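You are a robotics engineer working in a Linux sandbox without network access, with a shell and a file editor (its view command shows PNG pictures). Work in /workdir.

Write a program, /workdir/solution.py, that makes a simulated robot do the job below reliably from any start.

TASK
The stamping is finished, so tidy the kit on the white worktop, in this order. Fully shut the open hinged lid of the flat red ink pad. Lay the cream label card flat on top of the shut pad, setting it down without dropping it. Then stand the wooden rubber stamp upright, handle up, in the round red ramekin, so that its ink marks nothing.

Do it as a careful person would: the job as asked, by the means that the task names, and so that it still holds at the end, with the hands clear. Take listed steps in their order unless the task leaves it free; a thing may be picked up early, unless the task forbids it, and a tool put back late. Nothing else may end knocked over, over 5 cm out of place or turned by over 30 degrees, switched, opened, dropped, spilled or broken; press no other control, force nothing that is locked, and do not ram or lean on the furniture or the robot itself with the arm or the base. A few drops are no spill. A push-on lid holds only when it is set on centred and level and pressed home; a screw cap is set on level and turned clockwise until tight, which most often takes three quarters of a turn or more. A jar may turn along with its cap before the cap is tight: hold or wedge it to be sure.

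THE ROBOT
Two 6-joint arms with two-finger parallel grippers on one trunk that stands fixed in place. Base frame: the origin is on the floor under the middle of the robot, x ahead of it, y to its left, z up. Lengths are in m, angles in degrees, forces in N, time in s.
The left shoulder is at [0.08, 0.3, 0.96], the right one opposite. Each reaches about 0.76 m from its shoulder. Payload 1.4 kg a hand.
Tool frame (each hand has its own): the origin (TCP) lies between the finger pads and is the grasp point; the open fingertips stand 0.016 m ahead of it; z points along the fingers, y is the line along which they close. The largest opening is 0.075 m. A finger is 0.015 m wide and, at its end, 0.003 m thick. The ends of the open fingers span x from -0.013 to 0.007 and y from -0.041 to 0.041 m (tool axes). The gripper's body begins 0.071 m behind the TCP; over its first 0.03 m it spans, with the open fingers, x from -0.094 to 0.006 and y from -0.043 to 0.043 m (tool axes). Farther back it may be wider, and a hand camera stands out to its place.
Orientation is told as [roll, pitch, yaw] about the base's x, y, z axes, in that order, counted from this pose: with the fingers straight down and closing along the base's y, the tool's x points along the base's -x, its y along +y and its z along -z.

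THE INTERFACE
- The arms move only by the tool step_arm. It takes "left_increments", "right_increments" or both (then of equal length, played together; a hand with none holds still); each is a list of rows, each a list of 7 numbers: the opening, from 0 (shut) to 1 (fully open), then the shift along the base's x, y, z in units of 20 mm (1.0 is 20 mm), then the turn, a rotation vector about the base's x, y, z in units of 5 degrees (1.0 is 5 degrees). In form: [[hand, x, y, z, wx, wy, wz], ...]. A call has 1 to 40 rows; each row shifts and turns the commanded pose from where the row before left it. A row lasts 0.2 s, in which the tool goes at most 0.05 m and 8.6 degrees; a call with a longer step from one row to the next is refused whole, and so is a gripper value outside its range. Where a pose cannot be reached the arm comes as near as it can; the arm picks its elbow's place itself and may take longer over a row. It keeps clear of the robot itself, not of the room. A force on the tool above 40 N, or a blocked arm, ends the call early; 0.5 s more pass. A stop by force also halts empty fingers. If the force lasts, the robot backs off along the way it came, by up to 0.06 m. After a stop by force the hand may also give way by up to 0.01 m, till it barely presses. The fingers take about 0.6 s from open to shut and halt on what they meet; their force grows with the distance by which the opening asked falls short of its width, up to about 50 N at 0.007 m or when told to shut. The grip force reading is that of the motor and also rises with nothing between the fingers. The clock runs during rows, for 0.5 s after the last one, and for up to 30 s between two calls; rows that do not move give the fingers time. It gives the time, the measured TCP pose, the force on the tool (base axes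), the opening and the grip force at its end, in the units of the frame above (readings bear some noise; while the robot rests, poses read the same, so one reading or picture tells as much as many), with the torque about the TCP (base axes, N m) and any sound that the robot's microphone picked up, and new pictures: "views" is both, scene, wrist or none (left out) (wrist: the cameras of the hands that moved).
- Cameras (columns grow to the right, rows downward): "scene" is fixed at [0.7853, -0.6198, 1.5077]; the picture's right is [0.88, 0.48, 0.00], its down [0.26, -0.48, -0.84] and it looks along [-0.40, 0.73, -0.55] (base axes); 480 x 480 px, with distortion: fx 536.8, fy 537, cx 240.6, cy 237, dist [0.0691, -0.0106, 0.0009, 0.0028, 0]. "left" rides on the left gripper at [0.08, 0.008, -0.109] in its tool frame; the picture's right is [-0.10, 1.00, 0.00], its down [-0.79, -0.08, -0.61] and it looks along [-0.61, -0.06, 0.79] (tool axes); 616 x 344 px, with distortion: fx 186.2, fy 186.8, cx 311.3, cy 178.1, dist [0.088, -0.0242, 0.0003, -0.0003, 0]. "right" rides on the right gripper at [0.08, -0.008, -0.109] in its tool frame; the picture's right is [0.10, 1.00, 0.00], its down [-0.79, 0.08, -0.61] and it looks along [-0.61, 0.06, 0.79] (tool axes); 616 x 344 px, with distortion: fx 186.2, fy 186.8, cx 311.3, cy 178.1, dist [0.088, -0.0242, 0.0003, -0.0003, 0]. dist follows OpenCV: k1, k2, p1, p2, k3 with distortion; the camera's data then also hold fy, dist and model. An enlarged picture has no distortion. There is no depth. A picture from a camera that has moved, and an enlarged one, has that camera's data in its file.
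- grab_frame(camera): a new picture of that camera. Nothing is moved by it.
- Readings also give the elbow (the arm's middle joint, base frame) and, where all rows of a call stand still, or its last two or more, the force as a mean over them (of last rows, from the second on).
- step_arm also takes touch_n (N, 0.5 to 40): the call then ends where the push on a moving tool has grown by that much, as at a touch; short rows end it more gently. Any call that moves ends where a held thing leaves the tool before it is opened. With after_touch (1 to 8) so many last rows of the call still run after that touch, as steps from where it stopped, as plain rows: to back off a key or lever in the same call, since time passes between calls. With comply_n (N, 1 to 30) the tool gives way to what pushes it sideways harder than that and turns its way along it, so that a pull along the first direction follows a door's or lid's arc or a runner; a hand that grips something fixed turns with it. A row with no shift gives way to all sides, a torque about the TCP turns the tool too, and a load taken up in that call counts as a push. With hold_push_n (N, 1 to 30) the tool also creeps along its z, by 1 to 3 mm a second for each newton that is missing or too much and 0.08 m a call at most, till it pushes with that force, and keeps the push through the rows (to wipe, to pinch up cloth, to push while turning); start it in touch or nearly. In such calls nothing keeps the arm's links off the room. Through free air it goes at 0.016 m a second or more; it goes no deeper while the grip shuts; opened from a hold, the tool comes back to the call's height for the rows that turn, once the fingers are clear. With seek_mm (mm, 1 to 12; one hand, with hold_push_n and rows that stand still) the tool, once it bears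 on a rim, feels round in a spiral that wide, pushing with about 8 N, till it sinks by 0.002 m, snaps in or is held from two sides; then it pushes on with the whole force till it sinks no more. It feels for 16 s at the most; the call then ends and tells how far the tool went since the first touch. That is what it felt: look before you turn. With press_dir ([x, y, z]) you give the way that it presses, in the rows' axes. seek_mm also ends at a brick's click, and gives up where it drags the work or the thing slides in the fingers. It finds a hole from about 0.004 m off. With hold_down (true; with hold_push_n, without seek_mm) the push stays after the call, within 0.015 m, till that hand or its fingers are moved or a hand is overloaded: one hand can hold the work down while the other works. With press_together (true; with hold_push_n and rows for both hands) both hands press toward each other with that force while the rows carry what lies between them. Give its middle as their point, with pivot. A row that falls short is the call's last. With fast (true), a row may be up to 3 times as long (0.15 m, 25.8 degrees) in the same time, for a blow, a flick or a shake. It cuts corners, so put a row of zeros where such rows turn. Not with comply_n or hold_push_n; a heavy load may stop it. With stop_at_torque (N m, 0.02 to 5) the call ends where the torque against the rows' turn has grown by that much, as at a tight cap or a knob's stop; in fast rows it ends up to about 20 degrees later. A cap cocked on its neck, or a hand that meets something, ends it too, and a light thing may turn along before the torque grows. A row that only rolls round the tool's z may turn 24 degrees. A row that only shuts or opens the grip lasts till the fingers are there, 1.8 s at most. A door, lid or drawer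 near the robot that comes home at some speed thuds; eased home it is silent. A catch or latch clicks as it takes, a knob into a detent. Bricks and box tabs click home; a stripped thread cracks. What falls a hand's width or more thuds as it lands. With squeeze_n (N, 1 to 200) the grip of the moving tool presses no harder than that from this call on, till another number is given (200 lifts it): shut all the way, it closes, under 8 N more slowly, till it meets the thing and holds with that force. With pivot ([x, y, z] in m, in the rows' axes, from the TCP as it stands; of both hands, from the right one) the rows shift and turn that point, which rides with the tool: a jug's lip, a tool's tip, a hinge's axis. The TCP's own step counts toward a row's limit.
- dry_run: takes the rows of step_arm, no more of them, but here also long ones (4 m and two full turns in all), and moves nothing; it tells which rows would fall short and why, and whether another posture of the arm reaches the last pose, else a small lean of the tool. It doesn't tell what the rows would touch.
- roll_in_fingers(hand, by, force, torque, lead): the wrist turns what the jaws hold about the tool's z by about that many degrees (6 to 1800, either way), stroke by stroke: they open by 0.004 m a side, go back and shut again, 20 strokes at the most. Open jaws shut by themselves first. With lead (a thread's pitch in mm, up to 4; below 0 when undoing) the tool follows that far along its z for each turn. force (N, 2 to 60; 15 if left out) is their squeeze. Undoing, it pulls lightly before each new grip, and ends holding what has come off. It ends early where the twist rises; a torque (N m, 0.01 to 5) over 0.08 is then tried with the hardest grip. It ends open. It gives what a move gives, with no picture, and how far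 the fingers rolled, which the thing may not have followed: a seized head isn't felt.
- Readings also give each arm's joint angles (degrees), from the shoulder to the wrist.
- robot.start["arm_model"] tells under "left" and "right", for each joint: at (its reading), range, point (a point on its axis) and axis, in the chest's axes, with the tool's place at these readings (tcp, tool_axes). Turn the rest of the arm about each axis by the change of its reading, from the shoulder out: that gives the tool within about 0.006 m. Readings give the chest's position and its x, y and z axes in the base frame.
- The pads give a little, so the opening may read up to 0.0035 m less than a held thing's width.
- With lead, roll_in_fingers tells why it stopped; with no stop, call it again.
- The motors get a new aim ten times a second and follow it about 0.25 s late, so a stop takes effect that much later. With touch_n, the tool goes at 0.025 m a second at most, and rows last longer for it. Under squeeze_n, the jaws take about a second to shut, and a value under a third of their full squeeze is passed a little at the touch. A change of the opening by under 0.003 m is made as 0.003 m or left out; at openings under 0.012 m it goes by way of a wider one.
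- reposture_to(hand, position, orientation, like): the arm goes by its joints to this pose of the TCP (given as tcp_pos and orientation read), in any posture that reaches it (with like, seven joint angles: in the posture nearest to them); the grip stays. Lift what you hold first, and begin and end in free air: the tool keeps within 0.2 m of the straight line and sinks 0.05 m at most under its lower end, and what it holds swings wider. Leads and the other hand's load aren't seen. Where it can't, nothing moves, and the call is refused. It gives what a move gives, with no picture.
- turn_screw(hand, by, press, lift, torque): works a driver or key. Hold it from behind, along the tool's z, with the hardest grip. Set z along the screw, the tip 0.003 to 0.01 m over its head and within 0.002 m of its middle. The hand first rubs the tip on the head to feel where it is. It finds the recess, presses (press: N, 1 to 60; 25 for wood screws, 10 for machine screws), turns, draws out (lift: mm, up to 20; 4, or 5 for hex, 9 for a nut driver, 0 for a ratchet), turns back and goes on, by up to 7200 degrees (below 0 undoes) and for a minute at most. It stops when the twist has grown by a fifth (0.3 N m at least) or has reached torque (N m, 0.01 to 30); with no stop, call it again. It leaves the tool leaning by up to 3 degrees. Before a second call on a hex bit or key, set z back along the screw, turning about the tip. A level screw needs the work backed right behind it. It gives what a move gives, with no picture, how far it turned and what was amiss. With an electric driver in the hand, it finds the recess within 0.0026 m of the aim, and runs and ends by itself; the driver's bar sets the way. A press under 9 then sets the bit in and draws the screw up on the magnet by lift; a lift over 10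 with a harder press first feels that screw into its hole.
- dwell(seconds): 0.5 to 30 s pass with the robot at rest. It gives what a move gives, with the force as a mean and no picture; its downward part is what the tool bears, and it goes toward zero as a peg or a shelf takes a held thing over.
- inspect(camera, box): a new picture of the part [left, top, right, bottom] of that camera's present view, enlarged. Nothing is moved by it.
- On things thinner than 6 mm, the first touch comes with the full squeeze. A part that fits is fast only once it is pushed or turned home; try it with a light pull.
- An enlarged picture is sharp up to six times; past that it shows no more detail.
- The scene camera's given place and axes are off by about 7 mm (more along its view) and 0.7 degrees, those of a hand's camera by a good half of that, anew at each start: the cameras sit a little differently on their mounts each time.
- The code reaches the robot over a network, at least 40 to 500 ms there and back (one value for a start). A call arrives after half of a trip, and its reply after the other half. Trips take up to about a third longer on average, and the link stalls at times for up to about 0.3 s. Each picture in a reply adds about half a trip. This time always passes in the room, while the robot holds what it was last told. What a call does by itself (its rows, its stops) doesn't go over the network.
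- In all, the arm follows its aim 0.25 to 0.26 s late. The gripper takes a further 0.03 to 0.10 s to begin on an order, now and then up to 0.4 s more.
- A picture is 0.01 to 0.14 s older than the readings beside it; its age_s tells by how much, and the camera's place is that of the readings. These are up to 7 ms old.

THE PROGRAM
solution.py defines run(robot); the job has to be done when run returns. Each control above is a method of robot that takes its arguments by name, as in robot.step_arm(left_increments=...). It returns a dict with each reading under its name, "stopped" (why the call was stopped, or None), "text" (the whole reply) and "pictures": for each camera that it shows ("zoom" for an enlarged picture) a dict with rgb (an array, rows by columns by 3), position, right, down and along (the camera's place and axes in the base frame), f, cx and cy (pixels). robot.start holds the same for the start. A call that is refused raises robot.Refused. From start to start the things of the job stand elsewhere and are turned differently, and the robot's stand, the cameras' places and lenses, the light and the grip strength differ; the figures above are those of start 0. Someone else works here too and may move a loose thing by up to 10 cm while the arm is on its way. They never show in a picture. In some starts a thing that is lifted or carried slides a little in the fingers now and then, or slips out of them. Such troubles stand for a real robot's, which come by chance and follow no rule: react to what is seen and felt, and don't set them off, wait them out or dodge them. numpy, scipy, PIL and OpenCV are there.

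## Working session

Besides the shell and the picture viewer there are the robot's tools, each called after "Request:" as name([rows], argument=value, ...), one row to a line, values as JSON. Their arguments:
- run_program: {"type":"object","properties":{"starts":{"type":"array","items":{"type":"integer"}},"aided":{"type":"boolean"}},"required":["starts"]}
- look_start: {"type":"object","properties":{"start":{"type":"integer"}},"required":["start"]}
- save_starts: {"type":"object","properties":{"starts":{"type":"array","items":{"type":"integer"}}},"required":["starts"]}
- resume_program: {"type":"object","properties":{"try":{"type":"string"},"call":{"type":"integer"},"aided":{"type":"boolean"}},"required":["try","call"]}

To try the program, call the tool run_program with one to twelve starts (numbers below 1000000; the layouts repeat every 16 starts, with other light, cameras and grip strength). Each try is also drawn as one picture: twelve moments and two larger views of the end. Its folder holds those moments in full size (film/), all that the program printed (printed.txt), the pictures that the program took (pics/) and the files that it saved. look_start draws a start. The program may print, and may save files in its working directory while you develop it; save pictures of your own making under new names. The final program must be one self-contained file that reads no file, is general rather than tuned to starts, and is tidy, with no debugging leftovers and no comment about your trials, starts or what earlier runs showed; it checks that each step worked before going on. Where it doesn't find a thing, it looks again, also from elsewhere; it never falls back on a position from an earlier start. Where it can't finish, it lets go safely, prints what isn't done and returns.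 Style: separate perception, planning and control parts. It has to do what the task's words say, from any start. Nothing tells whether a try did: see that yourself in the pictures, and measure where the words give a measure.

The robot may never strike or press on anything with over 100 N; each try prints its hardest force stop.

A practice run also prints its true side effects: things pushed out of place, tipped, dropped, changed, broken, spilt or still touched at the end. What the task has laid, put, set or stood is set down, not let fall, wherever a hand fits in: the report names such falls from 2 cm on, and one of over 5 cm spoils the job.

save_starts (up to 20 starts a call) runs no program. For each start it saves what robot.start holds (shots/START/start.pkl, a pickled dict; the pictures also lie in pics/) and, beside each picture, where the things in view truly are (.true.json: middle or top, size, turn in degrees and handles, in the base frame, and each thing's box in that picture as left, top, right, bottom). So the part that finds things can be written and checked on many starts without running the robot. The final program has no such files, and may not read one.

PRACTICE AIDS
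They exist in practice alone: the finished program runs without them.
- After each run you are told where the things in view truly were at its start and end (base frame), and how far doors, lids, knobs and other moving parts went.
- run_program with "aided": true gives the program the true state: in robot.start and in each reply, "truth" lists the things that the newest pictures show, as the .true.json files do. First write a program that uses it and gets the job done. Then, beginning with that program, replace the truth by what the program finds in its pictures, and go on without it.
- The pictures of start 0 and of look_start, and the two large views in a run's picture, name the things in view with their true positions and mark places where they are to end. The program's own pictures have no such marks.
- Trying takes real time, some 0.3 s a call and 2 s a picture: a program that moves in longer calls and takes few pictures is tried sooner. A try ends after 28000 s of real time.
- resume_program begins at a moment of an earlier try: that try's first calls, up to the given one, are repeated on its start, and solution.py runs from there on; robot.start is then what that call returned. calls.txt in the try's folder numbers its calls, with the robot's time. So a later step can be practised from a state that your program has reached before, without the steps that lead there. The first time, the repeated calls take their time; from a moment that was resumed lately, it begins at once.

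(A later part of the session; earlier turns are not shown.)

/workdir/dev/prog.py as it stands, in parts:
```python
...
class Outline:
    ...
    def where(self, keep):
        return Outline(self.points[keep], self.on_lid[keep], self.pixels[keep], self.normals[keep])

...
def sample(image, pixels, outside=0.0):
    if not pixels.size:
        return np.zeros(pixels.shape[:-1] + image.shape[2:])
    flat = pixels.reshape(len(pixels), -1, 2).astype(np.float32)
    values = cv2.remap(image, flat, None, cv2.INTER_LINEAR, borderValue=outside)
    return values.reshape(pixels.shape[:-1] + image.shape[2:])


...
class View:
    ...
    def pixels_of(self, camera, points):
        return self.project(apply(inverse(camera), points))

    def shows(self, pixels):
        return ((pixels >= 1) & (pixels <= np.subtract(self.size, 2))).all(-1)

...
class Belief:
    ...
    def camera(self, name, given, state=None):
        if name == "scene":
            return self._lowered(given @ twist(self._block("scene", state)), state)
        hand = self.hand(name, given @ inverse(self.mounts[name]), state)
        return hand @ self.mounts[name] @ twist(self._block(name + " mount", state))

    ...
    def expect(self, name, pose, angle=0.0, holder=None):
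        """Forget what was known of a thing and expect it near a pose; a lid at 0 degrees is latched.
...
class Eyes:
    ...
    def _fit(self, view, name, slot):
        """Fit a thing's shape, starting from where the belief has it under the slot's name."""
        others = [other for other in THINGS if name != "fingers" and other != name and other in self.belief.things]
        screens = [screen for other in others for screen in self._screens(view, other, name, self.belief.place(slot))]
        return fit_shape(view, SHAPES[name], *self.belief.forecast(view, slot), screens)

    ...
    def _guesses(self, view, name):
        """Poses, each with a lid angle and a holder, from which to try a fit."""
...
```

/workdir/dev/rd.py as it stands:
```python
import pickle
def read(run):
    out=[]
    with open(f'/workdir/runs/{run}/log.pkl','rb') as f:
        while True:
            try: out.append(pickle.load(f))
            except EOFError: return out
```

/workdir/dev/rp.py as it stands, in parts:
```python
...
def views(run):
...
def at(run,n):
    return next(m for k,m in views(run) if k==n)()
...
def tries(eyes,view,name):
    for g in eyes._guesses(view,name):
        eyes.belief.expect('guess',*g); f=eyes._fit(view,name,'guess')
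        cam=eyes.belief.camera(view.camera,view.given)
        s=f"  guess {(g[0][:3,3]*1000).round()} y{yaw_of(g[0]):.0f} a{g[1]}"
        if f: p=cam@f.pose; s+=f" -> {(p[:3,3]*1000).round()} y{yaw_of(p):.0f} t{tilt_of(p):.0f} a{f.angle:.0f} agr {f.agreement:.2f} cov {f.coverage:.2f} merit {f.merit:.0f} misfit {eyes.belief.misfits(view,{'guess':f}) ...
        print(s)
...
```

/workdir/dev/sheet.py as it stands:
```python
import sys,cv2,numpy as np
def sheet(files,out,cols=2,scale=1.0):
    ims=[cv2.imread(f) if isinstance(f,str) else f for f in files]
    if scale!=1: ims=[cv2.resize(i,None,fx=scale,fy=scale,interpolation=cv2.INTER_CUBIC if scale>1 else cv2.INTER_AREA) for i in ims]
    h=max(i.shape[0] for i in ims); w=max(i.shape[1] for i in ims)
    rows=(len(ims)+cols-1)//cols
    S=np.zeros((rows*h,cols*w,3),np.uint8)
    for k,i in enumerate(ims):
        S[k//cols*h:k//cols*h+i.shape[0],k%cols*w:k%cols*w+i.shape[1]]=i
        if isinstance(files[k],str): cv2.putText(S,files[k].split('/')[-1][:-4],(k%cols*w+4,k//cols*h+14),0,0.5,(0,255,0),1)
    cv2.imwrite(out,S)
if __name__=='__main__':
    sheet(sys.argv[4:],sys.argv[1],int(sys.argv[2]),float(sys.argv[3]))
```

Request:
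run_program(starts=[226,227,228,229,230,232,233,234,235,236,237,238], aided=true)

```text
start 226: the program ran to its end; ended at 211 s after 171 calls; force stops 0; side effects: none; picture: runs/024_start226/film.png
truly, at the start (base frame, m): ink pad lid middle [0.378, 0.134, 0.955], turned to 92.2 degrees (shut 0.0, open 180.0); label card middle [0.457, 0.034, 0.911], turned 84.0 degrees; ink pad middle [0.418, 0.147, 0.917], turned 108.0 degrees; rubber stamp middle [0.444, 0.368, 0.949], turned -107.0 degrees; ramekin middle [0.566, 0.29, 0.933], turned -158.0 degrees; sponge middle [0.49, -0.445, 0.926]; dish cloth middle [0.486, -0.231, 0.911], its own corners [[0.331, -0.072, 0.911], [0.328, -0.375, 0.911], [0.632, -0.383, 0.911], [0.634, -0.081, 0.911]], 100% lying open; kraft soap box middle [0.71, 0.33, 0.926], turned -90.0 degrees; top drawer middle [0.574, 0.067, 0.786], slid to 0.0 (shut 0.0, open 0.475); kraft soap box middle [0.71, 0.18, 0.926], turned -90.0 degrees
truly, at the end (base frame, m): ink pad lid middle [0.409, 0.144, 0.925], turned to -0.0 degrees (shut 0.0, open 180.0); label card middle [0.389, 0.132, 0.929], turned 106.0 degrees; ink pad middle [0.409, 0.144, 0.917], turned 107.0 degrees; rubber stamp middle [0.569, 0.289, 0.957], turned -117.0 degrees; ramekin middle [0.566, 0.29, 0.933], turned -158.0 degrees; dish cloth middle [0.486, -0.231, 0.911], its own corners [[0.331, -0.072, 0.911], [0.328, -0.375, 0.911], [0.632, -0.383, 0.911], [0.634, -0.081, 0.911]], 100% lying open; sponge middle [0.49, -0.445, 0.926]
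truly, parts that move: ink pad lid turns from 0 (shut) to 180 (open) degrees: 92.2 at the start, -0 to 92.2 on the way, -0 at the end; top drawer slides from 0 (shut) to 475 (open) mm: 0 at the start, 0 to 0 on the way, 0 at the end; kettle switch turns from 0 (shut) to 14 (open) degrees: 0 at the start, 0 to 0 on the way, 0 at the end; second drawer slides from 0 (shut) to 475 (open) mm: 0 at the start, 0 to 0 on the way, 0 at the end
Done: the pad is shut, the card lies on it and the stamp stands in the ramekin.
tip13 press25 drag40 drag52 drag65 pinch77 drag82 pinch95 put109 grasp121 put131 review164 calls 171 sim 211s real 406s

start 227: the program ran to its end; ended at 139 s after 93 calls; force stops 0; side effects: none; picture: runs/024_start227/film.png
truly, at the start (base frame, m): ink pad lid middle [0.45, 0.102, 0.955], turned to 92.2 degrees (shut 0.0, open 180.0); label card middle [0.541, -0.043, 0.911], turned 98.0 degrees; ink pad middle [0.49, 0.116, 0.917], turned 108.0 degrees; rubber stamp middle [0.47, 0.358, 0.949], turned 34.0 degrees; ramekin middle [0.621, 0.325, 0.933], turned 153.0 degrees; dish cloth middle [0.536, -0.281, 0.911], its own corners [[0.381, -0.122, 0.911], [0.378, -0.425, 0.911], [0.682, -0.433, 0.911], [0.684, -0.131, 0.911]], 100% lying open; sponge middle [0.54, -0.495, 0.926]; top drawer middle [0.624, 0.017, 0.786], slid to 0.0 (shut 0.0, open 0.475)
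truly, at the end (base frame, m): ink pad lid middle [0.481, 0.112, 0.925], turned to 0.0 degrees (shut 0.0, open 180.0); label card middle [0.541, -0.043, 0.911], turned 98.0 degrees; ink pad middle [0.48, 0.111, 0.917], turned 109.0 degrees; rubber stamp middle [0.47, 0.358, 0.949], turned 34.0 degrees; ramekin middle [0.621, 0.325, 0.933], turned 153.0 degrees; dish cloth middle [0.536, -0.281, 0.911], its own corners [[0.381, -0.122, 0.911], [0.378, -0.425, 0.911], [0.682, -0.433, 0.911], [0.684, -0.131, 0.911]], 100% lying open
truly, parts that move: ink pad lid turns from 0 (shut) to 180 (open) degrees: 92.2 at the start, -0 to 92.2 on the way, 0 at the end; top drawer slides from 0 (shut) to 475 (open) mm: 0 at the start, 0 to 0 on the way, 0 at the end; second drawer slides from 0 (shut) to 475 (open) mm: 0 at the start, 0 to 0 on the way, 0 at the end
Looking anew: no hand has the reach and the room to slide the card
Looking anew: no hand has the reach and the room to slide the card
Not done: lay the card on the pad; stand the stamp in the ramekin; see that it all holds (no hand has the reach and the room to slide the card).
tip22 press35 drag45 drag68 drag90 calls 93 sim 139s real 224s

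start 228: the program ran to its end; ended at 258 s after 181 calls; force stops 0; side effects: none; picture: runs/024_start228/film.png
truly, at the start (base frame, m): ink pad lid middle [0.596, 0.023, 0.955], turned to 92.2 degrees (shut 0.0, open 180.0); label card middle [0.448, -0.02, 0.911], turned -3.0 degrees; ink pad middle [0.638, 0.017, 0.917], turned 83.0 degrees; rubber stamp middle [0.499, 0.401, 0.949], turned -17.0 degrees; ramekin middle [0.603, 0.348, 0.933], turned 179.0 degrees; dish cloth middle [0.536, -0.231, 0.911], its own corners [[0.381, -0.072, 0.911], [0.378, -0.375, 0.911], [0.682, -0.383, 0.911], [0.684, -0.081, 0.911]], 100% lying open; sponge middle [0.54, -0.445, 0.926]; top drawer middle [0.624, 0.067, 0.786], slid to 0.0 (shut 0.0, open 0.475)
truly, at the end (base frame, m): ink pad lid middle [0.687, 0.009, 0.925], turned to 0.0 degrees (shut 0.0, open 180.0); label card middle [0.68, 0.022, 0.928], turned 53.0 degrees; ink pad middle [0.686, 0.009, 0.917], turned 82.0 degrees; rubber stamp middle [0.602, 0.347, 0.957], turned -25.0 degrees; ramekin middle [0.603, 0.348, 0.933], turned 179.0 degrees; dish cloth middle [0.536, -0.231, 0.911], its own corners [[0.381, -0.072, 0.911], [0.378, -0.375, 0.911], [0.682, -0.383, 0.911], [0.684, -0.081, 0.911]], 100% lying open; sponge middle [0.54, -0.445, 0.926]
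truly, parts that move: ink pad lid turns from 0 (shut) to 180 (open) degrees: 92.2 at the start, -0 to 92.2 on the way, 0 at the end; top drawer slides from 0 (shut) to 475 (open) mm: 0 at the start, 0 to 0 on the way, 0 at the end; kettle switch turns from 0 (shut) to 14 (open) degrees: 0 at the start, 0 to 0 on the way, 0 at the end; second drawer slides from 0 (shut) to 475 (open) mm: 0 at the start, 0 to 0 on the way, 0 at the end; kettle lid turns from 0 (shut) to 82 (open) degrees: -0 at the start, -0 to -0 on the way, -0 at the end
Looking anew: no hand has the reach and the room to push the pad
Looking anew: no hand has the reach and the room to push the pad
Not done: push the pad back to its place (no hand has the reach and the room to push the pad).
Done: the pad is shut, the card lies on it and the stamp stands in the ramekin.
tip25 tip40 press51 return62 return75 return87 drag89 pinch106 put119 grasp134 put146 review174 calls 181 sim 258s real 418s

start 229: the program ran to its end; ended at 51 s after 26 calls; force stops 0; side effects: none; picture: runs/024_start229/film.png
truly, at the start (base frame, m): ink pad lid middle [0.552, 0.142, 0.955], turned to 92.2 degrees (shut 0.0, open 180.0); label card middle [0.553, 0.048, 0.911], turned 146.0 degrees; ink pad middle [0.526, 0.176, 0.917], turned -142.0 degrees; rubber stamp middle [0.63, 0.303, 0.949], turned 116.0 degrees; ramekin middle [0.48, 0.432, 0.933], turned -123.0 degrees; sponge middle [0.54, -0.395, 0.926]; dish cloth middle [0.536, -0.181, 0.911], its own corners [[0.381, -0.022, 0.911], [0.378, -0.325, 0.911], [0.682, -0.333, 0.911], [0.684, -0.031, 0.911]], 100% lying open; top drawer middle [0.624, 0.117, 0.786], slid to 0.0 (shut 0.0, open 0.475); second drawer middle [0.624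, 0.117, 0.641], slid to 0.0 (shut 0.0, open 0.475)
truly, at the end (base frame, m): ink pad lid middle [0.552, 0.142, 0.955], turned to 92.2 degrees (shut 0.0, open 180.0); label card middle [0.553, 0.048, 0.911], turned 146.0 degrees; ink pad middle [0.526, 0.176, 0.917], turned -142.0 degrees; rubber stamp middle [0.63, 0.303, 0.949], turned 116.0 degrees; ramekin middle [0.48, 0.432, 0.933], turned -123.0 degrees; dish cloth middle [0.536, -0.181, 0.911], its own corners [[0.381, -0.022, 0.911], [0.378, -0.325, 0.911], [0.682, -0.333, 0.911], [0.684, -0.031, 0.911]], 100% lying open; sponge middle [0.54, -0.395, 0.926]
truly, parts that move: ink pad lid turns from 0 (shut) to 180 (open) degrees: 92.2 at the start, 92.2 to 92.2 on the way, 92.2 at the end; top drawer slides from 0 (shut) to 475 (open) mm: 0 at the start, 0 to 0 on the way, 0 at the end; second drawer slides from 0 (shut) to 475 (open) mm: 0 at the start, 0 to 0 on the way, 0 at the end; kettle switch turns from 0 (shut) to 14 (open) degrees: 0 at the start, 0 to 0 on the way, 0 at the end
Not done: find the things; shut the ink pad; lay the card on the pad; stand the stamp in the ramekin; see that it all holds (could not find: edge).
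 calls 26 sim 51s real 59s

start 230: the program ran to its end; ended at 51 s after 26 calls; force stops 0; side effects: none; picture: runs/024_start230/film.png
truly, at the start (base frame, m): ink pad lid middle [0.653, 0.092, 0.955], turned to 92.2 degrees (shut 0.0, open 180.0); label card middle [0.544, -0.044, 0.911], turned 97.0 degrees; ink pad middle [0.613, 0.106, 0.917], turned -109.0 degrees; rubber stamp middle [0.495, 0.283, 0.949], turned -109.0 degrees; ramekin middle [0.632, 0.28, 0.933], turned -79.0 degrees; dish cloth middle [0.536, -0.281, 0.911], its own corners [[0.381, -0.122, 0.911], [0.378, -0.425, 0.911], [0.682, -0.433, 0.911], [0.684, -0.131, 0.911]], 100% lying open; sponge middle [0.54, -0.495, 0.926]; top drawer middle [0.624, 0.017, 0.786], slid to 0.0 (shut 0.0, open 0.475)
truly, at the end (base frame, m): ink pad lid middle [0.653, 0.092, 0.955], turned to 92.2 degrees (shut 0.0, open 180.0); label card middle [0.544, -0.044, 0.911], turned 97.0 degrees; ink pad middle [0.613, 0.106, 0.917], turned -109.0 degrees; rubber stamp middle [0.495, 0.283, 0.949], turned -109.0 degrees; ramekin middle [0.632, 0.28, 0.933], turned -79.0 degrees; dish cloth middle [0.536, -0.281, 0.911], its own corners [[0.381, -0.122, 0.911], [0.378, -0.425, 0.911], [0.682, -0.433, 0.911], [0.684, -0.131, 0.911]], 100% lying open
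truly, parts that move: ink pad lid turns from 0 (shut) to 180 (open) degrees: 92.2 at the start, 92.2 to 92.2 on the way, 92.2 at the end; top drawer slides from 0 (shut) to 475 (open) mm: 0 at the start, 0 to 0 on the way, 0 at the end; kettle switch turns from 0 (shut) to 14 (open) degrees: 0 at the start, 0 to 0 on the way, 0 at the end
Not done: find the things; shut the ink pad; lay the card on the pad; stand the stamp in the ramekin; see that it all holds (could not find: edge).
 calls 26 sim 51s real 62s

start 232: the program ran to its end; ended at 199 s after 137 calls; force stops 0; side effects: none; picture: runs/024_start232/film.png
truly, at the start (base frame, m): ink pad lid middle [0.602, 0.378, 0.955], turned to 92.2 degrees (shut 0.0, open 180.0); label card middle [0.461, 0.109, 0.911], turned 106.0 degrees; ink pad middle [0.592, 0.337, 0.917], turned -13.0 degrees; rubber stamp middle [0.368, 0.494, 0.949], turned 121.0 degrees; ramekin middle [0.479, 0.487, 0.933], turned 173.0 degrees; sponge middle [0.49, -0.345, 0.926]; top drawer middle [0.574, 0.167, 0.786], slid to 0.0 (shut 0.0, open 0.475); kraft soap box middle [0.71, 0.28, 0.926], turned -90.0 degrees; dish cloth middle [0.486, -0.131, 0.911], its own corners [[0.331, 0.028, 0.911], [0.328, -0.275, 0.911], [0.632, -0.283, 0.911], [0.634, 0.019, 0.911]], 100% lying open; kraft soap box middle [0.71, 0.43, 0.926], turned -90.0 degrees
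truly, at the end (base frame, m): ink pad lid middle [0.596, 0.354, 0.925], turned to 0.0 degrees (shut 0.0, open 180.0); label card middle [0.603, 0.375, 0.929], turned 167.0 degrees; ink pad middle [0.596, 0.355, 0.917], turned -13.0 degrees; rubber stamp middle [0.481, 0.488, 0.957], turned 113.0 degrees; ramekin middle [0.479, 0.487, 0.933], turned 173.0 degrees; dish cloth middle [0.486, -0.131, 0.911], its own corners [[0.331, 0.028, 0.911], [0.328, -0.275, 0.911], [0.632, -0.283, 0.911], [0.634, 0.019, 0.911]], 100% lying open; sponge middle [0.49, -0.345, 0.926]
truly, parts that move: ink pad lid turns from 0 (shut) to 180 (open) degrees: 92.2 at the start, -0 to 92.2 on the way, 0 at the end; top drawer slides from 0 (shut) to 475 (open) mm: 0 at the start, 0 to 0 on the way, 0 at the end; kettle switch turns from 0 (shut) to 14 (open) degrees: 0 at the start, 0 to 0 on the way, 0 at the end; second drawer slides from 0 (shut) to 475 (open) mm: 0 at the start, 0 to 0 on the way, 0 at the end
Done: the pad is shut, the card lies on it and the stamp stands in the ramekin.
tip13 press25 drag37 drag56 pinch68 put77 grasp93 put105 review130 calls 137 sim 199s real 336s

start 233: the program ran to its end; ended at 216 s after 159 calls; force stops 0; side effects: none; picture: runs/024_start233/film.png
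truly, at the start (base frame, m): ink pad lid middle [0.521, 0.083, 0.955], turned to 92.2 degrees (shut 0.0, open 180.0); label card middle [0.538, -0.025, 0.911], turned 38.0 degrees; ink pad middle [0.526, 0.125, 0.917], turned 174.0 degrees; rubber stamp middle [0.414, 0.187, 0.949], turned 179.0 degrees; ramekin middle [0.467, 0.304, 0.933], turned -135.0 degrees; dish cloth middle [0.536, -0.281, 0.911], its own corners [[0.381, -0.122, 0.911], [0.378, -0.425, 0.911], [0.682, -0.433, 0.911], [0.684, -0.131, 0.911]], 100% lying open; sponge middle [0.54, -0.495, 0.926]; top drawer middle [0.624, 0.017, 0.786], slid to 0.0 (shut 0.0, open 0.475)
truly, at the end (base frame, m): ink pad lid middle [0.528, 0.125, 0.925], turned to 0.0 degrees (shut 0.0, open 180.0); label card middle [0.532, 0.109, 0.928], turned -2.0 degrees; ink pad middle [0.528, 0.124, 0.917], turned 174.0 degrees; rubber stamp middle [0.468, 0.304, 0.957], turned -163.0 degrees; ramekin middle [0.467, 0.304, 0.933], turned -135.0 degrees; dish cloth middle [0.536, -0.281, 0.911], its own corners [[0.381, -0.122, 0.911], [0.378, -0.425, 0.911], [0.682, -0.433, 0.911], [0.684, -0.131, 0.911]], 100% lying open
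truly, parts that move: ink pad lid turns from 0 (shut) to 180 (open) degrees: 92.2 at the start, -0 to 92.2 on the way, 0 at the end; top drawer slides from 0 (shut) to 475 (open) mm: 0 at the start, 0 to 0 on the way, 0 at the end; kettle switch turns from 0 (shut) to 14 (open) degrees: 0 at the start, 0 to 0 on the way, 0 at the end; second drawer slides from 0 (shut) to 475 (open) mm: 0 at the start, 0 to 0 on the way, 0 at the end
Done: the pad is shut, the card lies on it and the stamp stands in the ramekin.
tip22 press35 drag47 drag68 pinch86 put101 grasp117 put129 review152 calls 159 sim 216s real 364s

start 234: the program ran to its end; ended at 194 s after 129 calls; force stops 0; side effects: none; picture: runs/024_start234/film.png
truly, at the start (base frame, m): ink pad lid middle [0.615, 0.185, 0.955], turned to 92.2 degrees (shut 0.0, open 180.0); label card middle [0.437, 0.064, 0.911], turned -145.0 degrees; ink pad middle [0.609, 0.143, 0.917], turned -8.0 degrees; rubber stamp middle [0.423, 0.186, 0.949], turned 69.0 degrees; ramekin middle [0.474, 0.387, 0.933], turned 100.0 degrees; dish cloth middle [0.536, -0.231, 0.911], its own corners [[0.381, -0.072, 0.911], [0.378, -0.375, 0.911], [0.682, -0.383, 0.911], [0.684, -0.081, 0.911]], 100% lying open; sponge middle [0.54, -0.445, 0.926]; top drawer middle [0.624, 0.067, 0.786], slid to 0.0 (shut 0.0, open 0.475)
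truly, at the end (base frame, m): ink pad lid middle [0.548, 0.139, 0.925], turned to -0.0 degrees (shut 0.0, open 180.0); label card middle [0.555, 0.157, 0.928], turned 162.0 degrees; ink pad middle [0.548, 0.14, 0.917], turned -24.0 degrees; rubber stamp middle [0.478, 0.389, 0.957], turned 99.0 degrees; ramekin middle [0.474, 0.387, 0.933], turned 100.0 degrees; dish cloth middle [0.536, -0.231, 0.911], its own corners [[0.381, -0.072, 0.911], [0.378, -0.375, 0.911], [0.682, -0.383, 0.911], [0.684, -0.081, 0.911]], 100% lying open; sponge middle [0.54, -0.445, 0.926]
truly, parts that move: ink pad lid turns from 0 (shut) to 180 (open) degrees: 92.2 at the start, -0 to 94.3 on the way, -0 at the end; top drawer slides from 0 (shut) to 475 (open) mm: 0 at the start, 0 to 0 on the way, 0 at the end; second drawer slides from 0 (shut) to 475 (open) mm: 0 at the start, 0 to 0 on the way, 0 at the end; kettle switch turns from 0 (shut) to 14 (open) degrees: 0 at the start, 0 to 0 on the way, 0 at the end
Done: the pad is shut, the card lies on it and the stamp stands in the ramekin.
tip15 tip27 press38 drag53 pinch64 put73 grasp87 put100 review122 calls 129 sim 194s real 325s

start 235: the program ran to its end; ended at 238 s after 151 calls; force stops 0; side effects: none; picture: runs/024_start235/film.png
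truly, at the start (base frame, m): ink pad lid middle [0.467, 0.101, 0.955], turned to 92.2 degrees (shut 0.0, open 180.0); label card middle [0.551, -0.039, 0.911], turned 153.0 degrees; ink pad middle [0.426, 0.114, 0.917], turned -106.0 degrees; rubber stamp middle [0.423, 0.277, 0.949], turned 176.0 degrees; ramekin middle [0.631, 0.271, 0.933], turned -73.0 degrees; dish cloth middle [0.536, -0.281, 0.911], its own corners [[0.381, -0.122, 0.911], [0.378, -0.425, 0.911], [0.682, -0.433, 0.911], [0.684, -0.131, 0.911]], 100% lying open; sponge middle [0.54, -0.495, 0.926]; top drawer middle [0.624, 0.017, 0.786], slid to 0.0 (shut 0.0, open 0.475)
truly, at the end (base frame, m): ink pad lid middle [0.427, 0.112, 0.925], turned to 0.0 degrees (shut 0.0, open 180.0); label card middle [0.444, 0.114, 0.928], turned -118.0 degrees; ink pad middle [0.428, 0.112, 0.917], turned -106.0 degrees; rubber stamp middle [0.631, 0.271, 0.957], turned 177.0 degrees; ramekin middle [0.631, 0.271, 0.933], turned -73.0 degrees; dish cloth middle [0.536, -0.281, 0.911], its own corners [[0.381, -0.122, 0.911], [0.378, -0.425, 0.911], [0.682, -0.433, 0.911], [0.684, -0.131, 0.911]], 100% lying open
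truly, parts that move: ink pad lid turns from 0 (shut) to 180 (open) degrees: 92.2 at the start, 0 to 92.2 on the way, 0 at the end; top drawer slides from 0 (shut) to 475 (open) mm: 0 at the start, 0 to 0 on the way, 0 at the end; second drawer slides from 0 (shut) to 475 (open) mm: 0 at the start, 0 to 0 on the way, 0 at the end; kettle switch turns from 0 (shut) to 14 (open) degrees: 0 at the start, 0 to 0 on the way, 0 at the end; kettle lid turns from 0 (shut) to 82 (open) degrees: -0 at the start, -0 to -0 on the way, -0 at the end
Done: the pad is shut, the card lies on it and the stamp stands in the ramekin.
tip25 press37 drag47 drag66 pinch83 put98 grasp112 put123 review144 calls 151 sim 238s real 374s

start 236: the program ran to its end; ended at 220 s after 172 calls; force stops 0; side effects: ink pad was pushed out of place; picture: runs/024_start236/film.png
truly, at the start (base frame, m): ink pad lid middle [0.616, -0.081, 0.955], turned to 92.2 degrees (shut 0.0, open 180.0); label card middle [0.451, -0.013, 0.911], turned 110.0 degrees; ink pad middle [0.602, -0.041, 0.917], turned -160.0 degrees; rubber stamp middle [0.47, 0.35, 0.949], turned -9.0 degrees; ramekin middle [0.63, 0.209, 0.933], turned -162.0 degrees; dish cloth middle [0.536, -0.281, 0.911], its own corners [[0.381, -0.122, 0.911], [0.378, -0.425, 0.911], [0.682, -0.433, 0.911], [0.684, -0.131, 0.911]], 100% lying open; sponge middle [0.54, -0.495, 0.926]; top drawer middle [0.624, 0.017, 0.786], slid to 0.0 (shut 0.0, open 0.475)
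truly, at the end (base frame, m): ink pad lid middle [0.687, 0.001, 0.925], turned to -0.0 degrees (shut 0.0, open 180.0); label card middle [0.692, -0.001, 0.928], turned 161.0 degrees; ink pad middle [0.687, 0.0, 0.917], turned -162.0 degrees; rubber stamp middle [0.632, 0.208, 0.957], turned -25.0 degrees; ramekin middle [0.63, 0.209, 0.933], turned -162.0 degrees; dish cloth middle [0.536, -0.281, 0.911], its own corners [[0.381, -0.122, 0.911], [0.378, -0.425, 0.911], [0.682, -0.433, 0.911], [0.684, -0.131, 0.911]], 100% lying open
truly, parts that move: ink pad lid turns from 0 (shut) to 180 (open) degrees: 92.2 at the start, -0 to 92.2 on the way, -0 at the end; top drawer slides from 0 (shut) to 475 (open) mm: 0 at the start, 0 to 0 on the way, 0 at the end; kettle switch turns from 0 (shut) to 14 (open) degrees: 0 at the start, 0 to 0 on the way, 0 at the end; kettle lid turns from 0 (shut) to 82 (open) degrees: -0 at the start, -0 to -0 on the way, -0 at the end; second drawer slides from 0 (shut) to 475 (open) mm: 0 at the start, 0 to 0 on the way, 0 at the end
Looking anew: no hand has the reach and the room to push the pad
Looking anew: no hand has the reach and the room to push the pad
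Not done: push the pad back to its place (no hand has the reach and the room to push the pad).
Done: the pad is shut, the card lies on it and the stamp stands in the ramekin.
tip15 press28 return44 return57 return69 drag71 drag85 pinch99 put111 grasp128 put142 review165 calls 172 sim 220s real 379s

start 237: the program ran to its end; ended at 233 s after 144 calls; force stops 0; side effects: none; picture: runs/024_start237/film.png
truly, at the start (base frame, m): ink pad lid middle [0.425, 0.248, 0.955], turned to 92.2 degrees (shut 0.0, open 180.0); label card middle [0.525, 0.096, 0.911], turned 122.0 degrees; ink pad middle [0.422, 0.205, 0.917], turned -4.0 degrees; rubber stamp middle [0.445, 0.391, 0.949], turned 54.0 degrees; ramekin middle [0.57, 0.323, 0.933], turned -109.0 degrees; sponge middle [0.49, -0.445, 0.926]; dish cloth middle [0.486, -0.231, 0.911], its own corners [[0.331, -0.072, 0.911], [0.328, -0.375, 0.911], [0.632, -0.383, 0.911], [0.634, -0.081, 0.911]], 100% lying open; kraft soap box middle [0.71, 0.33, 0.926], turned -90.0 degrees; top drawer middle [0.574, 0.067, 0.786], slid to 0.0 (shut 0.0, open 0.475); kraft soap box middle [0.71, 0.18, 0.926], turned -90.0 degrees
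truly, at the end (base frame, m): ink pad lid middle [0.425, 0.213, 0.925], turned to 0.0 degrees (shut 0.0, open 180.0); label card middle [0.43, 0.23, 0.928], turned 170.0 degrees; ink pad middle [0.425, 0.214, 0.917], turned -4.0 degrees; rubber stamp middle [0.573, 0.324, 0.957], turned 44.0 degrees; ramekin middle [0.57, 0.323, 0.933], turned -109.0 degrees; dish cloth middle [0.486, -0.231, 0.911], its own corners [[0.331, -0.072, 0.911], [0.328, -0.375, 0.911], [0.632, -0.383, 0.911], [0.634, -0.081, 0.911]], 100% lying open; sponge middle [0.49, -0.445, 0.926]
truly, parts that move: ink pad lid turns from 0 (shut) to 180 (open) degrees: 92.2 at the start, -0 to 92.2 on the way, 0 at the end; top drawer slides from 0 (shut) to 475 (open) mm: 0 at the start, 0 to 0 on the way, 0 at the end; kettle switch turns from 0 (shut) to 14 (open) degrees: 0 at the start, 0 to 0 on the way, 0 at the end; second drawer slides from 0 (shut) to 475 (open) mm: 0 at the start, 0 to 0 on the way, 0 at the end; third drawer slides from 0 (shut) to 475 (open) mm: 0 at the start, 0 to 0 on the way, 0 at the end
Done: the pad is shut, the card lies on it and the stamp stands in the ramekin.
tip13 press25 drag35 drag47 drag58 pinch69 put82 grasp99 put114 review137 calls 144 sim 232s real 397s

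start 238: the program ran to its end; ended at 208 s after 156 calls; force stops 0; side effects: none; picture: runs/024_start238/film.png
truly, at the start (base frame, m): ink pad lid middle [0.608, 0.028, 0.955], turned to 92.2 degrees (shut 0.0, open 180.0); label card middle [0.541, -0.049, 0.911], turned -142.0 degrees; ink pad middle [0.611, 0.07, 0.917], turned 176.0 degrees; rubber stamp middle [0.481, 0.311, 0.949], turned 128.0 degrees; ramekin middle [0.593, 0.222, 0.933], turned -136.0 degrees; dish cloth middle [0.536, -0.281, 0.911], its own corners [[0.381, -0.122, 0.911], [0.378, -0.425, 0.911], [0.682, -0.433, 0.911], [0.684, -0.131, 0.911]], 100% lying open; sponge middle [0.54, -0.495, 0.926]; top drawer middle [0.624, 0.017, 0.786], slid to 0.0 (shut 0.0, open 0.475)
truly, at the end (base frame, m): ink pad lid middle [0.611, 0.071, 0.925], turned to -0.0 degrees (shut 0.0, open 180.0); label card middle [0.616, 0.066, 0.928], turned -175.0 degrees; ink pad middle [0.611, 0.07, 0.917], turned 176.0 degrees; rubber stamp middle [0.591, 0.222, 0.957], turned 119.0 degrees; ramekin middle [0.593, 0.222, 0.933], turned -136.0 degrees; dish cloth middle [0.536, -0.281, 0.911], its own corners [[0.381, -0.122, 0.911], [0.378, -0.425, 0.911], [0.682, -0.433, 0.911], [0.684, -0.131, 0.911]], 100% lying open
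truly, parts that move: ink pad lid turns from 0 (shut) to 180 (open) degrees: 92.2 at the start, -0 to 92.2 on the way, -0 at the end; top drawer slides from 0 (shut) to 475 (open) mm: 0 at the start, 0 to 0 on the way, 0 at the end; kettle switch turns from 0 (shut) to 14 (open) degrees: 0 at the start, 0 to 0 on the way, 0 at the end; second drawer slides from 0 (shut) to 475 (open) mm: 0 at the start, 0 to 0 on the way, 0 at the end; kettle lid turns from 0 (shut) to 82 (open) degrees: -0 at the start, -0 to -0 on the way, -0 at the end
Done: the pad is shut, the card lies on it and the stamp stands in the ramekin.
tip20 press33 drag42 drag59 pinch75 put89 grasp109 put121 review149 calls 156 sim 208s real 304s
```

```bash
cd /workdir; for s in 229 230; do grep "^  v" runs/024_start$s/log.txt | sed -E 's/ (pa|ra|st|ca)\([^)]*\)//g' | cut -c1-80; done; cat dev/rp.py; cd runs/024_start229; python3 /workdir/dev/sheet.py /tmp/s.png 2 0.8 $(ls v0*.jpg | tail -6)
```

```text
  v009 sc saw p-sc- want prsce moved  E lid92.0
  v010 le saw p-s-- want prsce moved  E lid92.4
  v011 ri saw pr-c- want prsce moved  E lid91.8
  v013 le saw prsc- want prsce moved  E lid92.1
  v015 le saw p--c- want prsce moved  E lid92.0
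  v017 le saw prs-- want prsce moved  E lid91.9
  v020 ri saw prsc- want prsce moved  E lid91.9
  v022 ri saw prsc- want prsce moved  E lid91.7
  v025 le saw p-sc- want prsce moved  E lid91.7
  v009 sc saw prsc- want prsce moved  E lid93.0
  v010 le saw prs-- want prsce moved  E lid92.4
  v011 ri saw prsc- want prsce moved  E lid93.0
  v013 le saw prsc- want prsce moved  E lid92.9
  v015 le saw p--c- want prsce moved  E lid92.1
  v017 le saw prs-- want prsce moved  E lid92.1
  v020 ri saw prsc- want prsce moved  E lid92.1
  v022 ri saw prs-- want prsce moved  E lid92.0
  v025 le saw pr-c- want prsce moved  E lid91.8
# replay helper: views(run) yields (call number, View, sought, eyes restored to the logged belief before that view)
from vis import *
from rd import read
def views(run):
    L=read(run); n=0; pic=None
    for k,kw,rep in L:
        if k=='start': start=rep; continue
        if k!='before':
            n+=1
            if k=='grab_frame': pic=rep['pictures'][kw['camera']]
            if k=='inspect': pic=rep['pictures']['zoom']
            continue
        def make(kw=kw,rep=rep,pic=pic):
            eyes=Eyes(Fake(start)); b=eyes.belief
            b.state,b.covariance,b.slots,b.readings=rep['state'].copy(),rep['cov'].copy(),dict(rep['slots']),dict(rep['readings'])
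            b.things={m:Thing(t['pose'],t['angle'],t['holder']) for m,t in rep['things'].items()}
            return eyes,View(kw['camera'],pic),kw['sought']
        yield n,make
def at(run,n):
    return next(m for k,m in views(run) if k==n)()
def est(b):
    o=''
    for n in THINGS:
        if n in b.things:
            p=b.pose(n); o+=f" {n[:2]}({p[0,3]*1000:.0f},{p[1,3]*1000:.0f},{p[2,3]*1000:.0f},y{yaw_of(p):.0f},t{tilt_of(p):.0f})"
    if 'pad' in b.things: o+=f" lid{b.angle('pad'):.1f}"
    if 'edge' in b.things: o+=f" e{b.place('edge')[0]*1000:.0f}"
    return o
def tries(eyes,view,name):
    for g in eyes._guesses(view,name):
        eyes.belief.expect('guess',*g); f=eyes._fit(view,name,'guess')
        cam=eyes.belief.camera(view.camera,view.given)
        s=f"  guess {(g[0][:3,3]*1000).round()} y{yaw_of(g[0]):.0f} a{g[1]}"
        if f: p=cam@f.pose; s+=f" -> {(p[:3,3]*1000).round()} y{yaw_of(p):.0f} t{tilt_of(p):.0f} a{f.angle:.0f} agr {f.agreement:.2f} cov {f.coverage:.2f} merit {f.merit:.0f} misfit {eyes.belief.misfits(view,{'guess':f})}"
        print(s)
def picture(eyes,view,name,slot='guess',zoom=5,f=None):
    "fit + per point status crop; green agree, yellow hidden, blue not found, magenta found elsewhere"
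    f=f or eyes._fit(view,name,slot); sh=SHAPES[name]
    l=sh.outline(view,f.pose,f.angle); sc=view.pixels_per_mm(apply(f.pose,l.points))
    shift,found=view.edges(sh,l,int(max(3,2*sc))); hid=view.hides(sh,l); ok=found&(abs(shift)<2.5*np.hypot(.4,.35*sc)+.3)
    lo=np.clip(l.pixels.min(0)-15,0,None).astype(int); hi=np.minimum(l.pixels.max(0)+15,view.size).astype(int)
    zoom=min(zoom,500/(hi-lo).max())
    ims=[]
    for im in (view.rgb[...,::-1],cv2.cvtColor((view.colours[sh.colour]*255).clip(0,255).astype(np.uint8),cv2.COLOR_GRAY2BGR)):
        im=cv2.resize(im[lo[1]:hi[1],lo[0]:hi[0]],None,fx=zoom,fy=zoom,interpolation=cv2.INTER_CUBIC)
        for u,o,h,fo in zip((l.pixels-lo+.5)*zoom-.5,ok,hid,found):
            cv2.circle(im,(int(u[0]),int(u[1])),2,(0,200,0) if o else (0,255,255) if h else (255,0,255) if fo else (255,0,0),-1)
        ims.append(im)
    return ims
```

View /tmp/s.png

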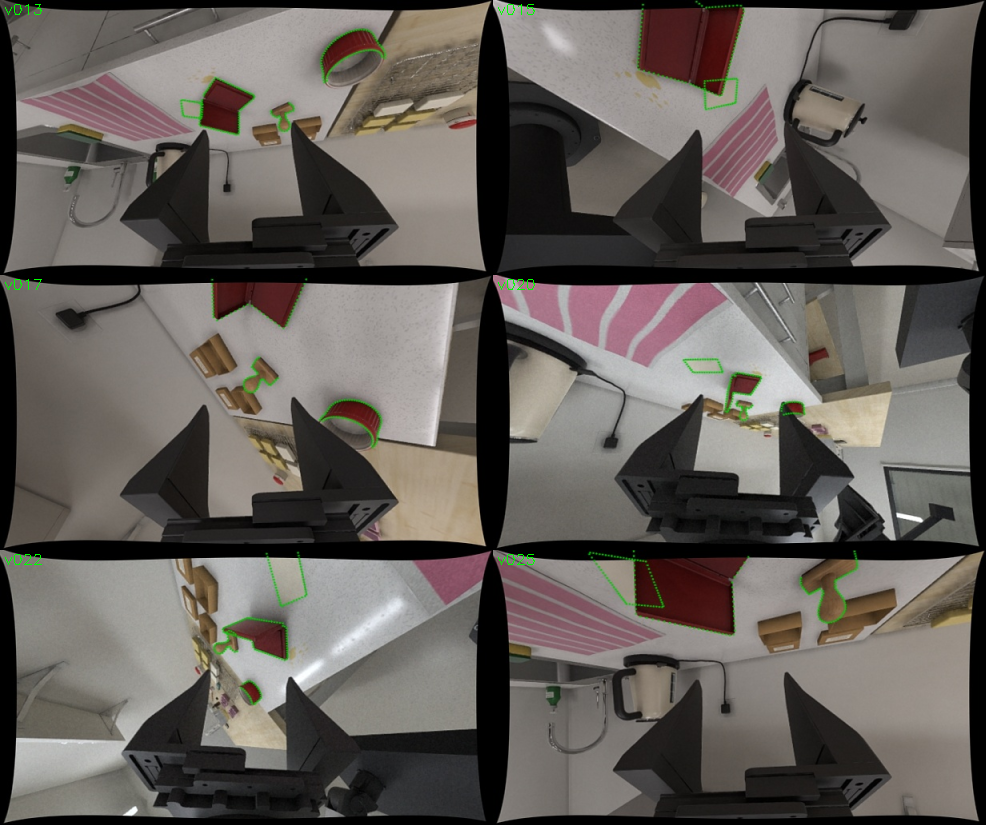

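```bash
cd /workdir/dev; export OMP_NUM_THREADS=1 OPENBLAS_NUM_THREADS=1; cat > /tmp/e.py <<'E'
import sys; sys.path.insert(0,'/workdir/dev')
from rp import *
np.set_printoptions(linewidth=200,precision=2,suppress=True)
for run in ('024_start229','024_start230'):
  for n in (13,15,17,20,22,25):
    eyes,view,_=at(run,n); cam=eyes.belief.camera(view.camera,view.given)
    print(run,n,'cam',cam[:3,3].round(3)); 
    if cam[0,3]<.4: continue
    tries(eyes,view,'edge')
    xs=np.arange(0.44,0.32,-0.008); pts=np.stack(np.meshgrid(xs,np.arange(-0.05,0.35,0.01),[0.0],indexing='ij'),-1)[:,:,0]
    px=view.pixels_of(cam,pts); L=np.where(view.shows(px),sample(view.colours['bright'],px),np.nan)
    import warnings; warnings.simplefilter('ignore'); print('   ',np.nanmedian(L,axis=1),np.isfinite(L).sum(1)[7])
E
python3 /tmp/e.py; cat ev.py | head -60
```

```text
024_start229 13 cam [0.23 0.3  0.25]
024_start229 15 cam [0.43 0.23 0.26]
  guess [381.   0.   0.] y0 a0.0 -> [385.  -0.   0.] y2 t0 a0 agr 0.99 cov 0.46 merit 67 misfit []
    [-0.01  0.02  0.05  0.03  0.02  0.05  0.06  0.07 -4.06 -5.01 -5.1  -5.02 -5.03 -5.02 -5.11] 30
024_start229 17 cam [0.37 0.2  0.23]
024_start229 20 cam [ 0.25 -0.14  0.23]
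024_start229 22 cam [ 0.41 -0.1   0.23]
  guess [400.   0.   0.] y0 a0.0 -> [402.  -0.   0.] y-0 t0 a0 agr 0.47 cov 0.30 merit 7 misfit []
    [-0.06  0.03  0.05  0.49  0.62  0.3   0.01 -0.08 -2.73 -2.78 -2.48 -2.39 -2.47 -1.53 -1.37] 40
024_start229 25 cam [0.4  0.24 0.17]
    [nan nan nan nan nan nan nan nan nan nan nan nan nan nan nan] 0
024_start230 13 cam [0.22 0.3  0.26]
024_start230 15 cam [0.42 0.24 0.27]
  guess [379.   0.   0.] y0 a0.0 -> [375.   0.  -0.] y-2 t0 a0 agr 0.99 cov 0.49 merit 70 misfit []
    [ 0.14  0.18  0.1   0.12  0.09  0.02  0.03 -0.02 -2.67 -2.92 -3.53 -4.42 -4.87 -4.83 -4.83] 31
024_start230 17 cam [0.37 0.2  0.24]
024_start230 20 cam [ 0.24 -0.14  0.23]
024_start230 22 cam [ 0.41 -0.1   0.23]
  guess [410.   0.   0.] y0 a0.0 -> [408.  -0.  -0.] y-3 t0 a0 agr 0.54 cov 0.41 merit 13 misfit []
    [ 0.12  0.43  0.55  0.6   0.31 -0.   -0.24 -2.36 -2.61 -2.27 -2.13 -2.02 -1.95 -1.26 -1.24] 40
024_start230 25 cam [0.4  0.24 0.18]
# replay all logged views of runs through the current perception; job-level expect() events are taken from the log
from rp import *
import multiprocessing as mp, glob, os
def replay(run,verbose=False,save=None):
    L=read(run); n=0; T={}; out=[]; stats=[]; held=[]; false=0; lastT={}; miss=0; want=0; t0=time.time()
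    for i,(k,kw,rep) in enumerate(L):
        if k=='start': eyes=Eyes(Fake(rep)); b=eyes.belief; T={t['name']:t for t in rep.get('truth',[])}; continue
        if k!='before':
            n+=1
            for t in rep.get('truth',[]): T[t['name']]=t
            if k=='step_arm':
                for s in SIDES: b.moved_to(s,read_pose(rep,s))
                if kw.get('squeeze_n')==30: b.hand_over('stamp','left' if 'left_increments' in kw else 'right')
            if k=='grab_frame': pic=rep['pictures'][kw['camera']]; eyes.cameras[kw['camera']]=pic
            if k=='inspect':
                pic=rep['pictures']['zoom']
                if i+1>=len(L) or L[i+1][0]!='before':
                    eyes._enlarged=lambda *a,v=View(kw['camera'],pic):v; eyes.measure_fingers(kw['camera'])
            continue
        old=Belief(L[0][2]); old.state,old.covariance,old.slots,old.readings=rep['state'],rep['cov'],rep['slots'],rep['readings']; old.things={m:Thing(t['pose'],t['angle'],t['holder']) for m,t in rep['things'].items()}
        for m in THINGS:
            if m in old.things:
                s=old.slots[m]; th=old.things[m]
                if not old.state[s].any() or th.holder!=b.holder(m):
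                    if th.holder and b.holder(m)==th.holder: m=='card' and b.unsettle(m)
                    elif th.holder: b.expect(m,b.hand(th.holder)@th.pose,th.angle,th.holder)
                    else: b.expect(m,th.pose,th.angle)
        v=View(kw['camera'],pic); eyes.moved.clear(); seen=eyes.study(v,[m for m in kw['sought'] if m not in kw.get('vouched',())],kw.get('doubted',() if kw['sought'] else THINGS))
        if save and n in save: cv2.imwrite(f'/workdir/pics/e_{run}_{n}.png',draw(eyes,v,seen=seen))
        line=f"v{n:03d} {v.camera[:2]} saw {''.join(m[0] if m in seen else '-' for m in (*THINGS,'edge'))} want {''.join(m[0] for m in kw['sought'])} mv {''.join(m[0] for m in eyes.moved)}"; bad=False
        if len(kw['sought'])<5: want+=len(kw['sought']); miss+=len(set(kw['sought'])-seen)
        for m in THINGS:
            if m in b.things and NAMES[m] in T:
                t=T[NAMES[m]]; e=(b.place(m)[:2]-t['centre'][:2]-np.median([b.place(o)[:2]-T[NAMES[o]]['centre'][:2] for o in THINGS if o in b.things and NAMES[o] in T],axis=0))*1000
                line+=f" {m[:2]}({e[0]:.0f},{e[1]:.0f})"
                if m in eyes.moved and n>14 and m in lastT and np.linalg.norm(np.subtract(t['centre'],lastT[m]))<.004: false+=1; bad=True
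                if m in seen: lastT[m]=t['centre']
                if b.holder(m): held.append(np.hypot(*(e-(b.pose(m)[:2,2]*-39 if m=='stamp' else 0))))
                if m in seen and n>12:
                    stats.append(np.hypot(*e)); bad|=np.hypot(*e)>6
        if 'pad' in b.things: line+=f" lid{b.angle('pad'):.0f}"
        if verbose or bad and '-b' in sys.argv: out.append('   '+line)
    return f"{run}: mean err {np.mean(stats):.1f} p90 {np.percentile(stats,90):.1f} held {np.mean(held):.1f}/{np.max(held):.0f} false {false} missed {miss}/{want} {time.time()-t0:.0f}s\n"+'\n'.join(out)
if __name__=='__main__':
    a=[x for x in sys.argv[1:] if x[0]!='-']; runs=sorted(os.path.basename(d) for p in a for d in glob.glob(f'/workdir/runs/{p}*'))
    save=[int(x[2:]) for x in sys.argv if x.startswith('-s')]
    cv2.setNumThreads(1)
    with mp.Pool(2) as P:
        R=P.starmap(replay,[(r,'-v' in sys.argv,save) for r in runs])
        import re
        if '-t' not in sys.argv:
            for r in R: print(r.split('\n')[0] if '-q' in sys.argv else r)
        X=np.array([[float(x) for x in re.findall(r'[0-9.]+',r.split('\n')[0].split(':')[1].replace('p90',''))] for r in R])
        print('ALL err %.2f p90 %.2f held %.2f max %.1f false %.1f missed %.1f/%.0f'%tuple(X.mean(0)[:7]))
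```

```bash
cd /workdir/dev; export OMP_NUM_THREADS=1 OPENBLAS_NUM_THREADS=1; cat > edge.py <<'E'
# edge search from scratch in every full hand picture taken over the worktop
from rp import *
import glob,os,multiprocessing as mp
def one(run):
    L=read(run); T={t['name']:t for t in L[0][2]['truth']}; true=T['top drawer']['handles'][0][0] if 'top drawer' in T else np.nan; o=[]
    for n,m in views(run):
        if n>27: break
        eyes,view,sought=m(); b=eyes.belief; cam=b.camera(view.camera,view.given)
        if view.camera=='scene' or cam[0,3]<.4 or len(sought)<5: continue
        b.things.pop('edge',None); best=None
        for g in eyes._guesses(view,'edge'):
            b.expect('guess',*g); f=eyes._fit(view,'edge','guess')
            if f: p=cam@f.pose; o.append(f"{view.camera[0]}{n} {(p[0,3]-p[1,0]*0+p[0,1]*.12-true)*1000:+.0f} a{f.agreement:.2f} c{f.coverage:.2f} m{f.merit:.0f}")
            else: o.append(f"{view.camera[0]}{n} nofit")
        if not eyes._guesses(view,'edge'): o.append(f"{view.camera[0]}{n} -")
    return run[-8:].lstrip('start')+' '+' | '.join(o)
if __name__=='__main__':
    cv2.setNumThreads(1)
    runs=sorted(os.path.basename(d) for p in sys.argv[1:] for d in glob.glob(f'/workdir/runs/{p}*'))
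    with mp.Pool(2) as P: print('\n'.join(P.map(one,runs)))
E
python3 edge.py 019 022 024
```

```text
208 l13 -6 a1.00 c0.49 m71
209 l13 +2 a1.00 c0.55 m77 | r22 +2 a0.99 c0.68 m76
210 l11 +4 a1.00 c0.35 m49 | r18 +0 a1.00 c0.56 m65
211 l13 +2 a0.99 c0.47 m68
212 l13 +4 a1.00 c0.53 m76 | r20 +2 a0.99 c0.69 m77
213 l13 -4 a0.99 c0.49 m69 | r20 -1 a1.00 c0.72 m77
215 l13 -23 a0.75 c0.16 m14 | r21 -4 a0.99 c0.65 m74
216 l11 +5 a1.00 c0.37 m57
217 l13 +3 a1.00 c0.49 m62 | r20 +3 a1.00 c0.74 m79
218 l13 -1 a0.96 c0.47 m63 | r20 -7 a0.99 c0.65 m73
219 l13 -22 a0.84 c0.18 m18
2_start2 l13 +4 a1.00 c0.33 m47
220 l15 +7 a0.97 c0.55 m74 | r22 -4 a1.00 c0.67 m79
223 l15 +1 a1.00 c0.48 m71 | r22 -5 a1.00 c0.65 m76
224 l15 -2 a1.00 c0.52 m75 | r22 -5 a0.99 c0.71 m77
225 l15 +5 a1.00 c0.49 m73 | r22 +1 a0.99 c0.66 m75 | l25 -
2_start9 l15 +2 a1.00 c0.48 m61
226 l13 +5 a0.98 c0.32 m43
227 l15 +0 a1.00 c0.51 m74 | r22 +6 a0.99 c0.71 m78
228 l15 +4 a1.00 c0.49 m72 | r22 +2 a1.00 c0.70 m80 | l25 -
229 l15 +0 a0.99 c0.46 m67 | r22 +22 a0.47 c0.30 m7 | l25 -
230 l15 -1 a0.99 c0.49 m70 | r22 +34 a0.54 c0.41 m13
232 l13 +3 a1.00 c0.40 m61
233 l15 +4 a0.96 c0.43 m50 | r22 +4 a1.00 c0.69 m80
234 l15 -1 a1.00 c0.52 m74
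235 l15 -3 a0.98 c0.44 m61 | r22 -2 a1.00 c0.58 m68
236 l15 +11 a1.00 c0.52 m76
237 l13 -2 a1.00 c0.37 m58
238 l15 -4 a1.00 c0.50 m71
```

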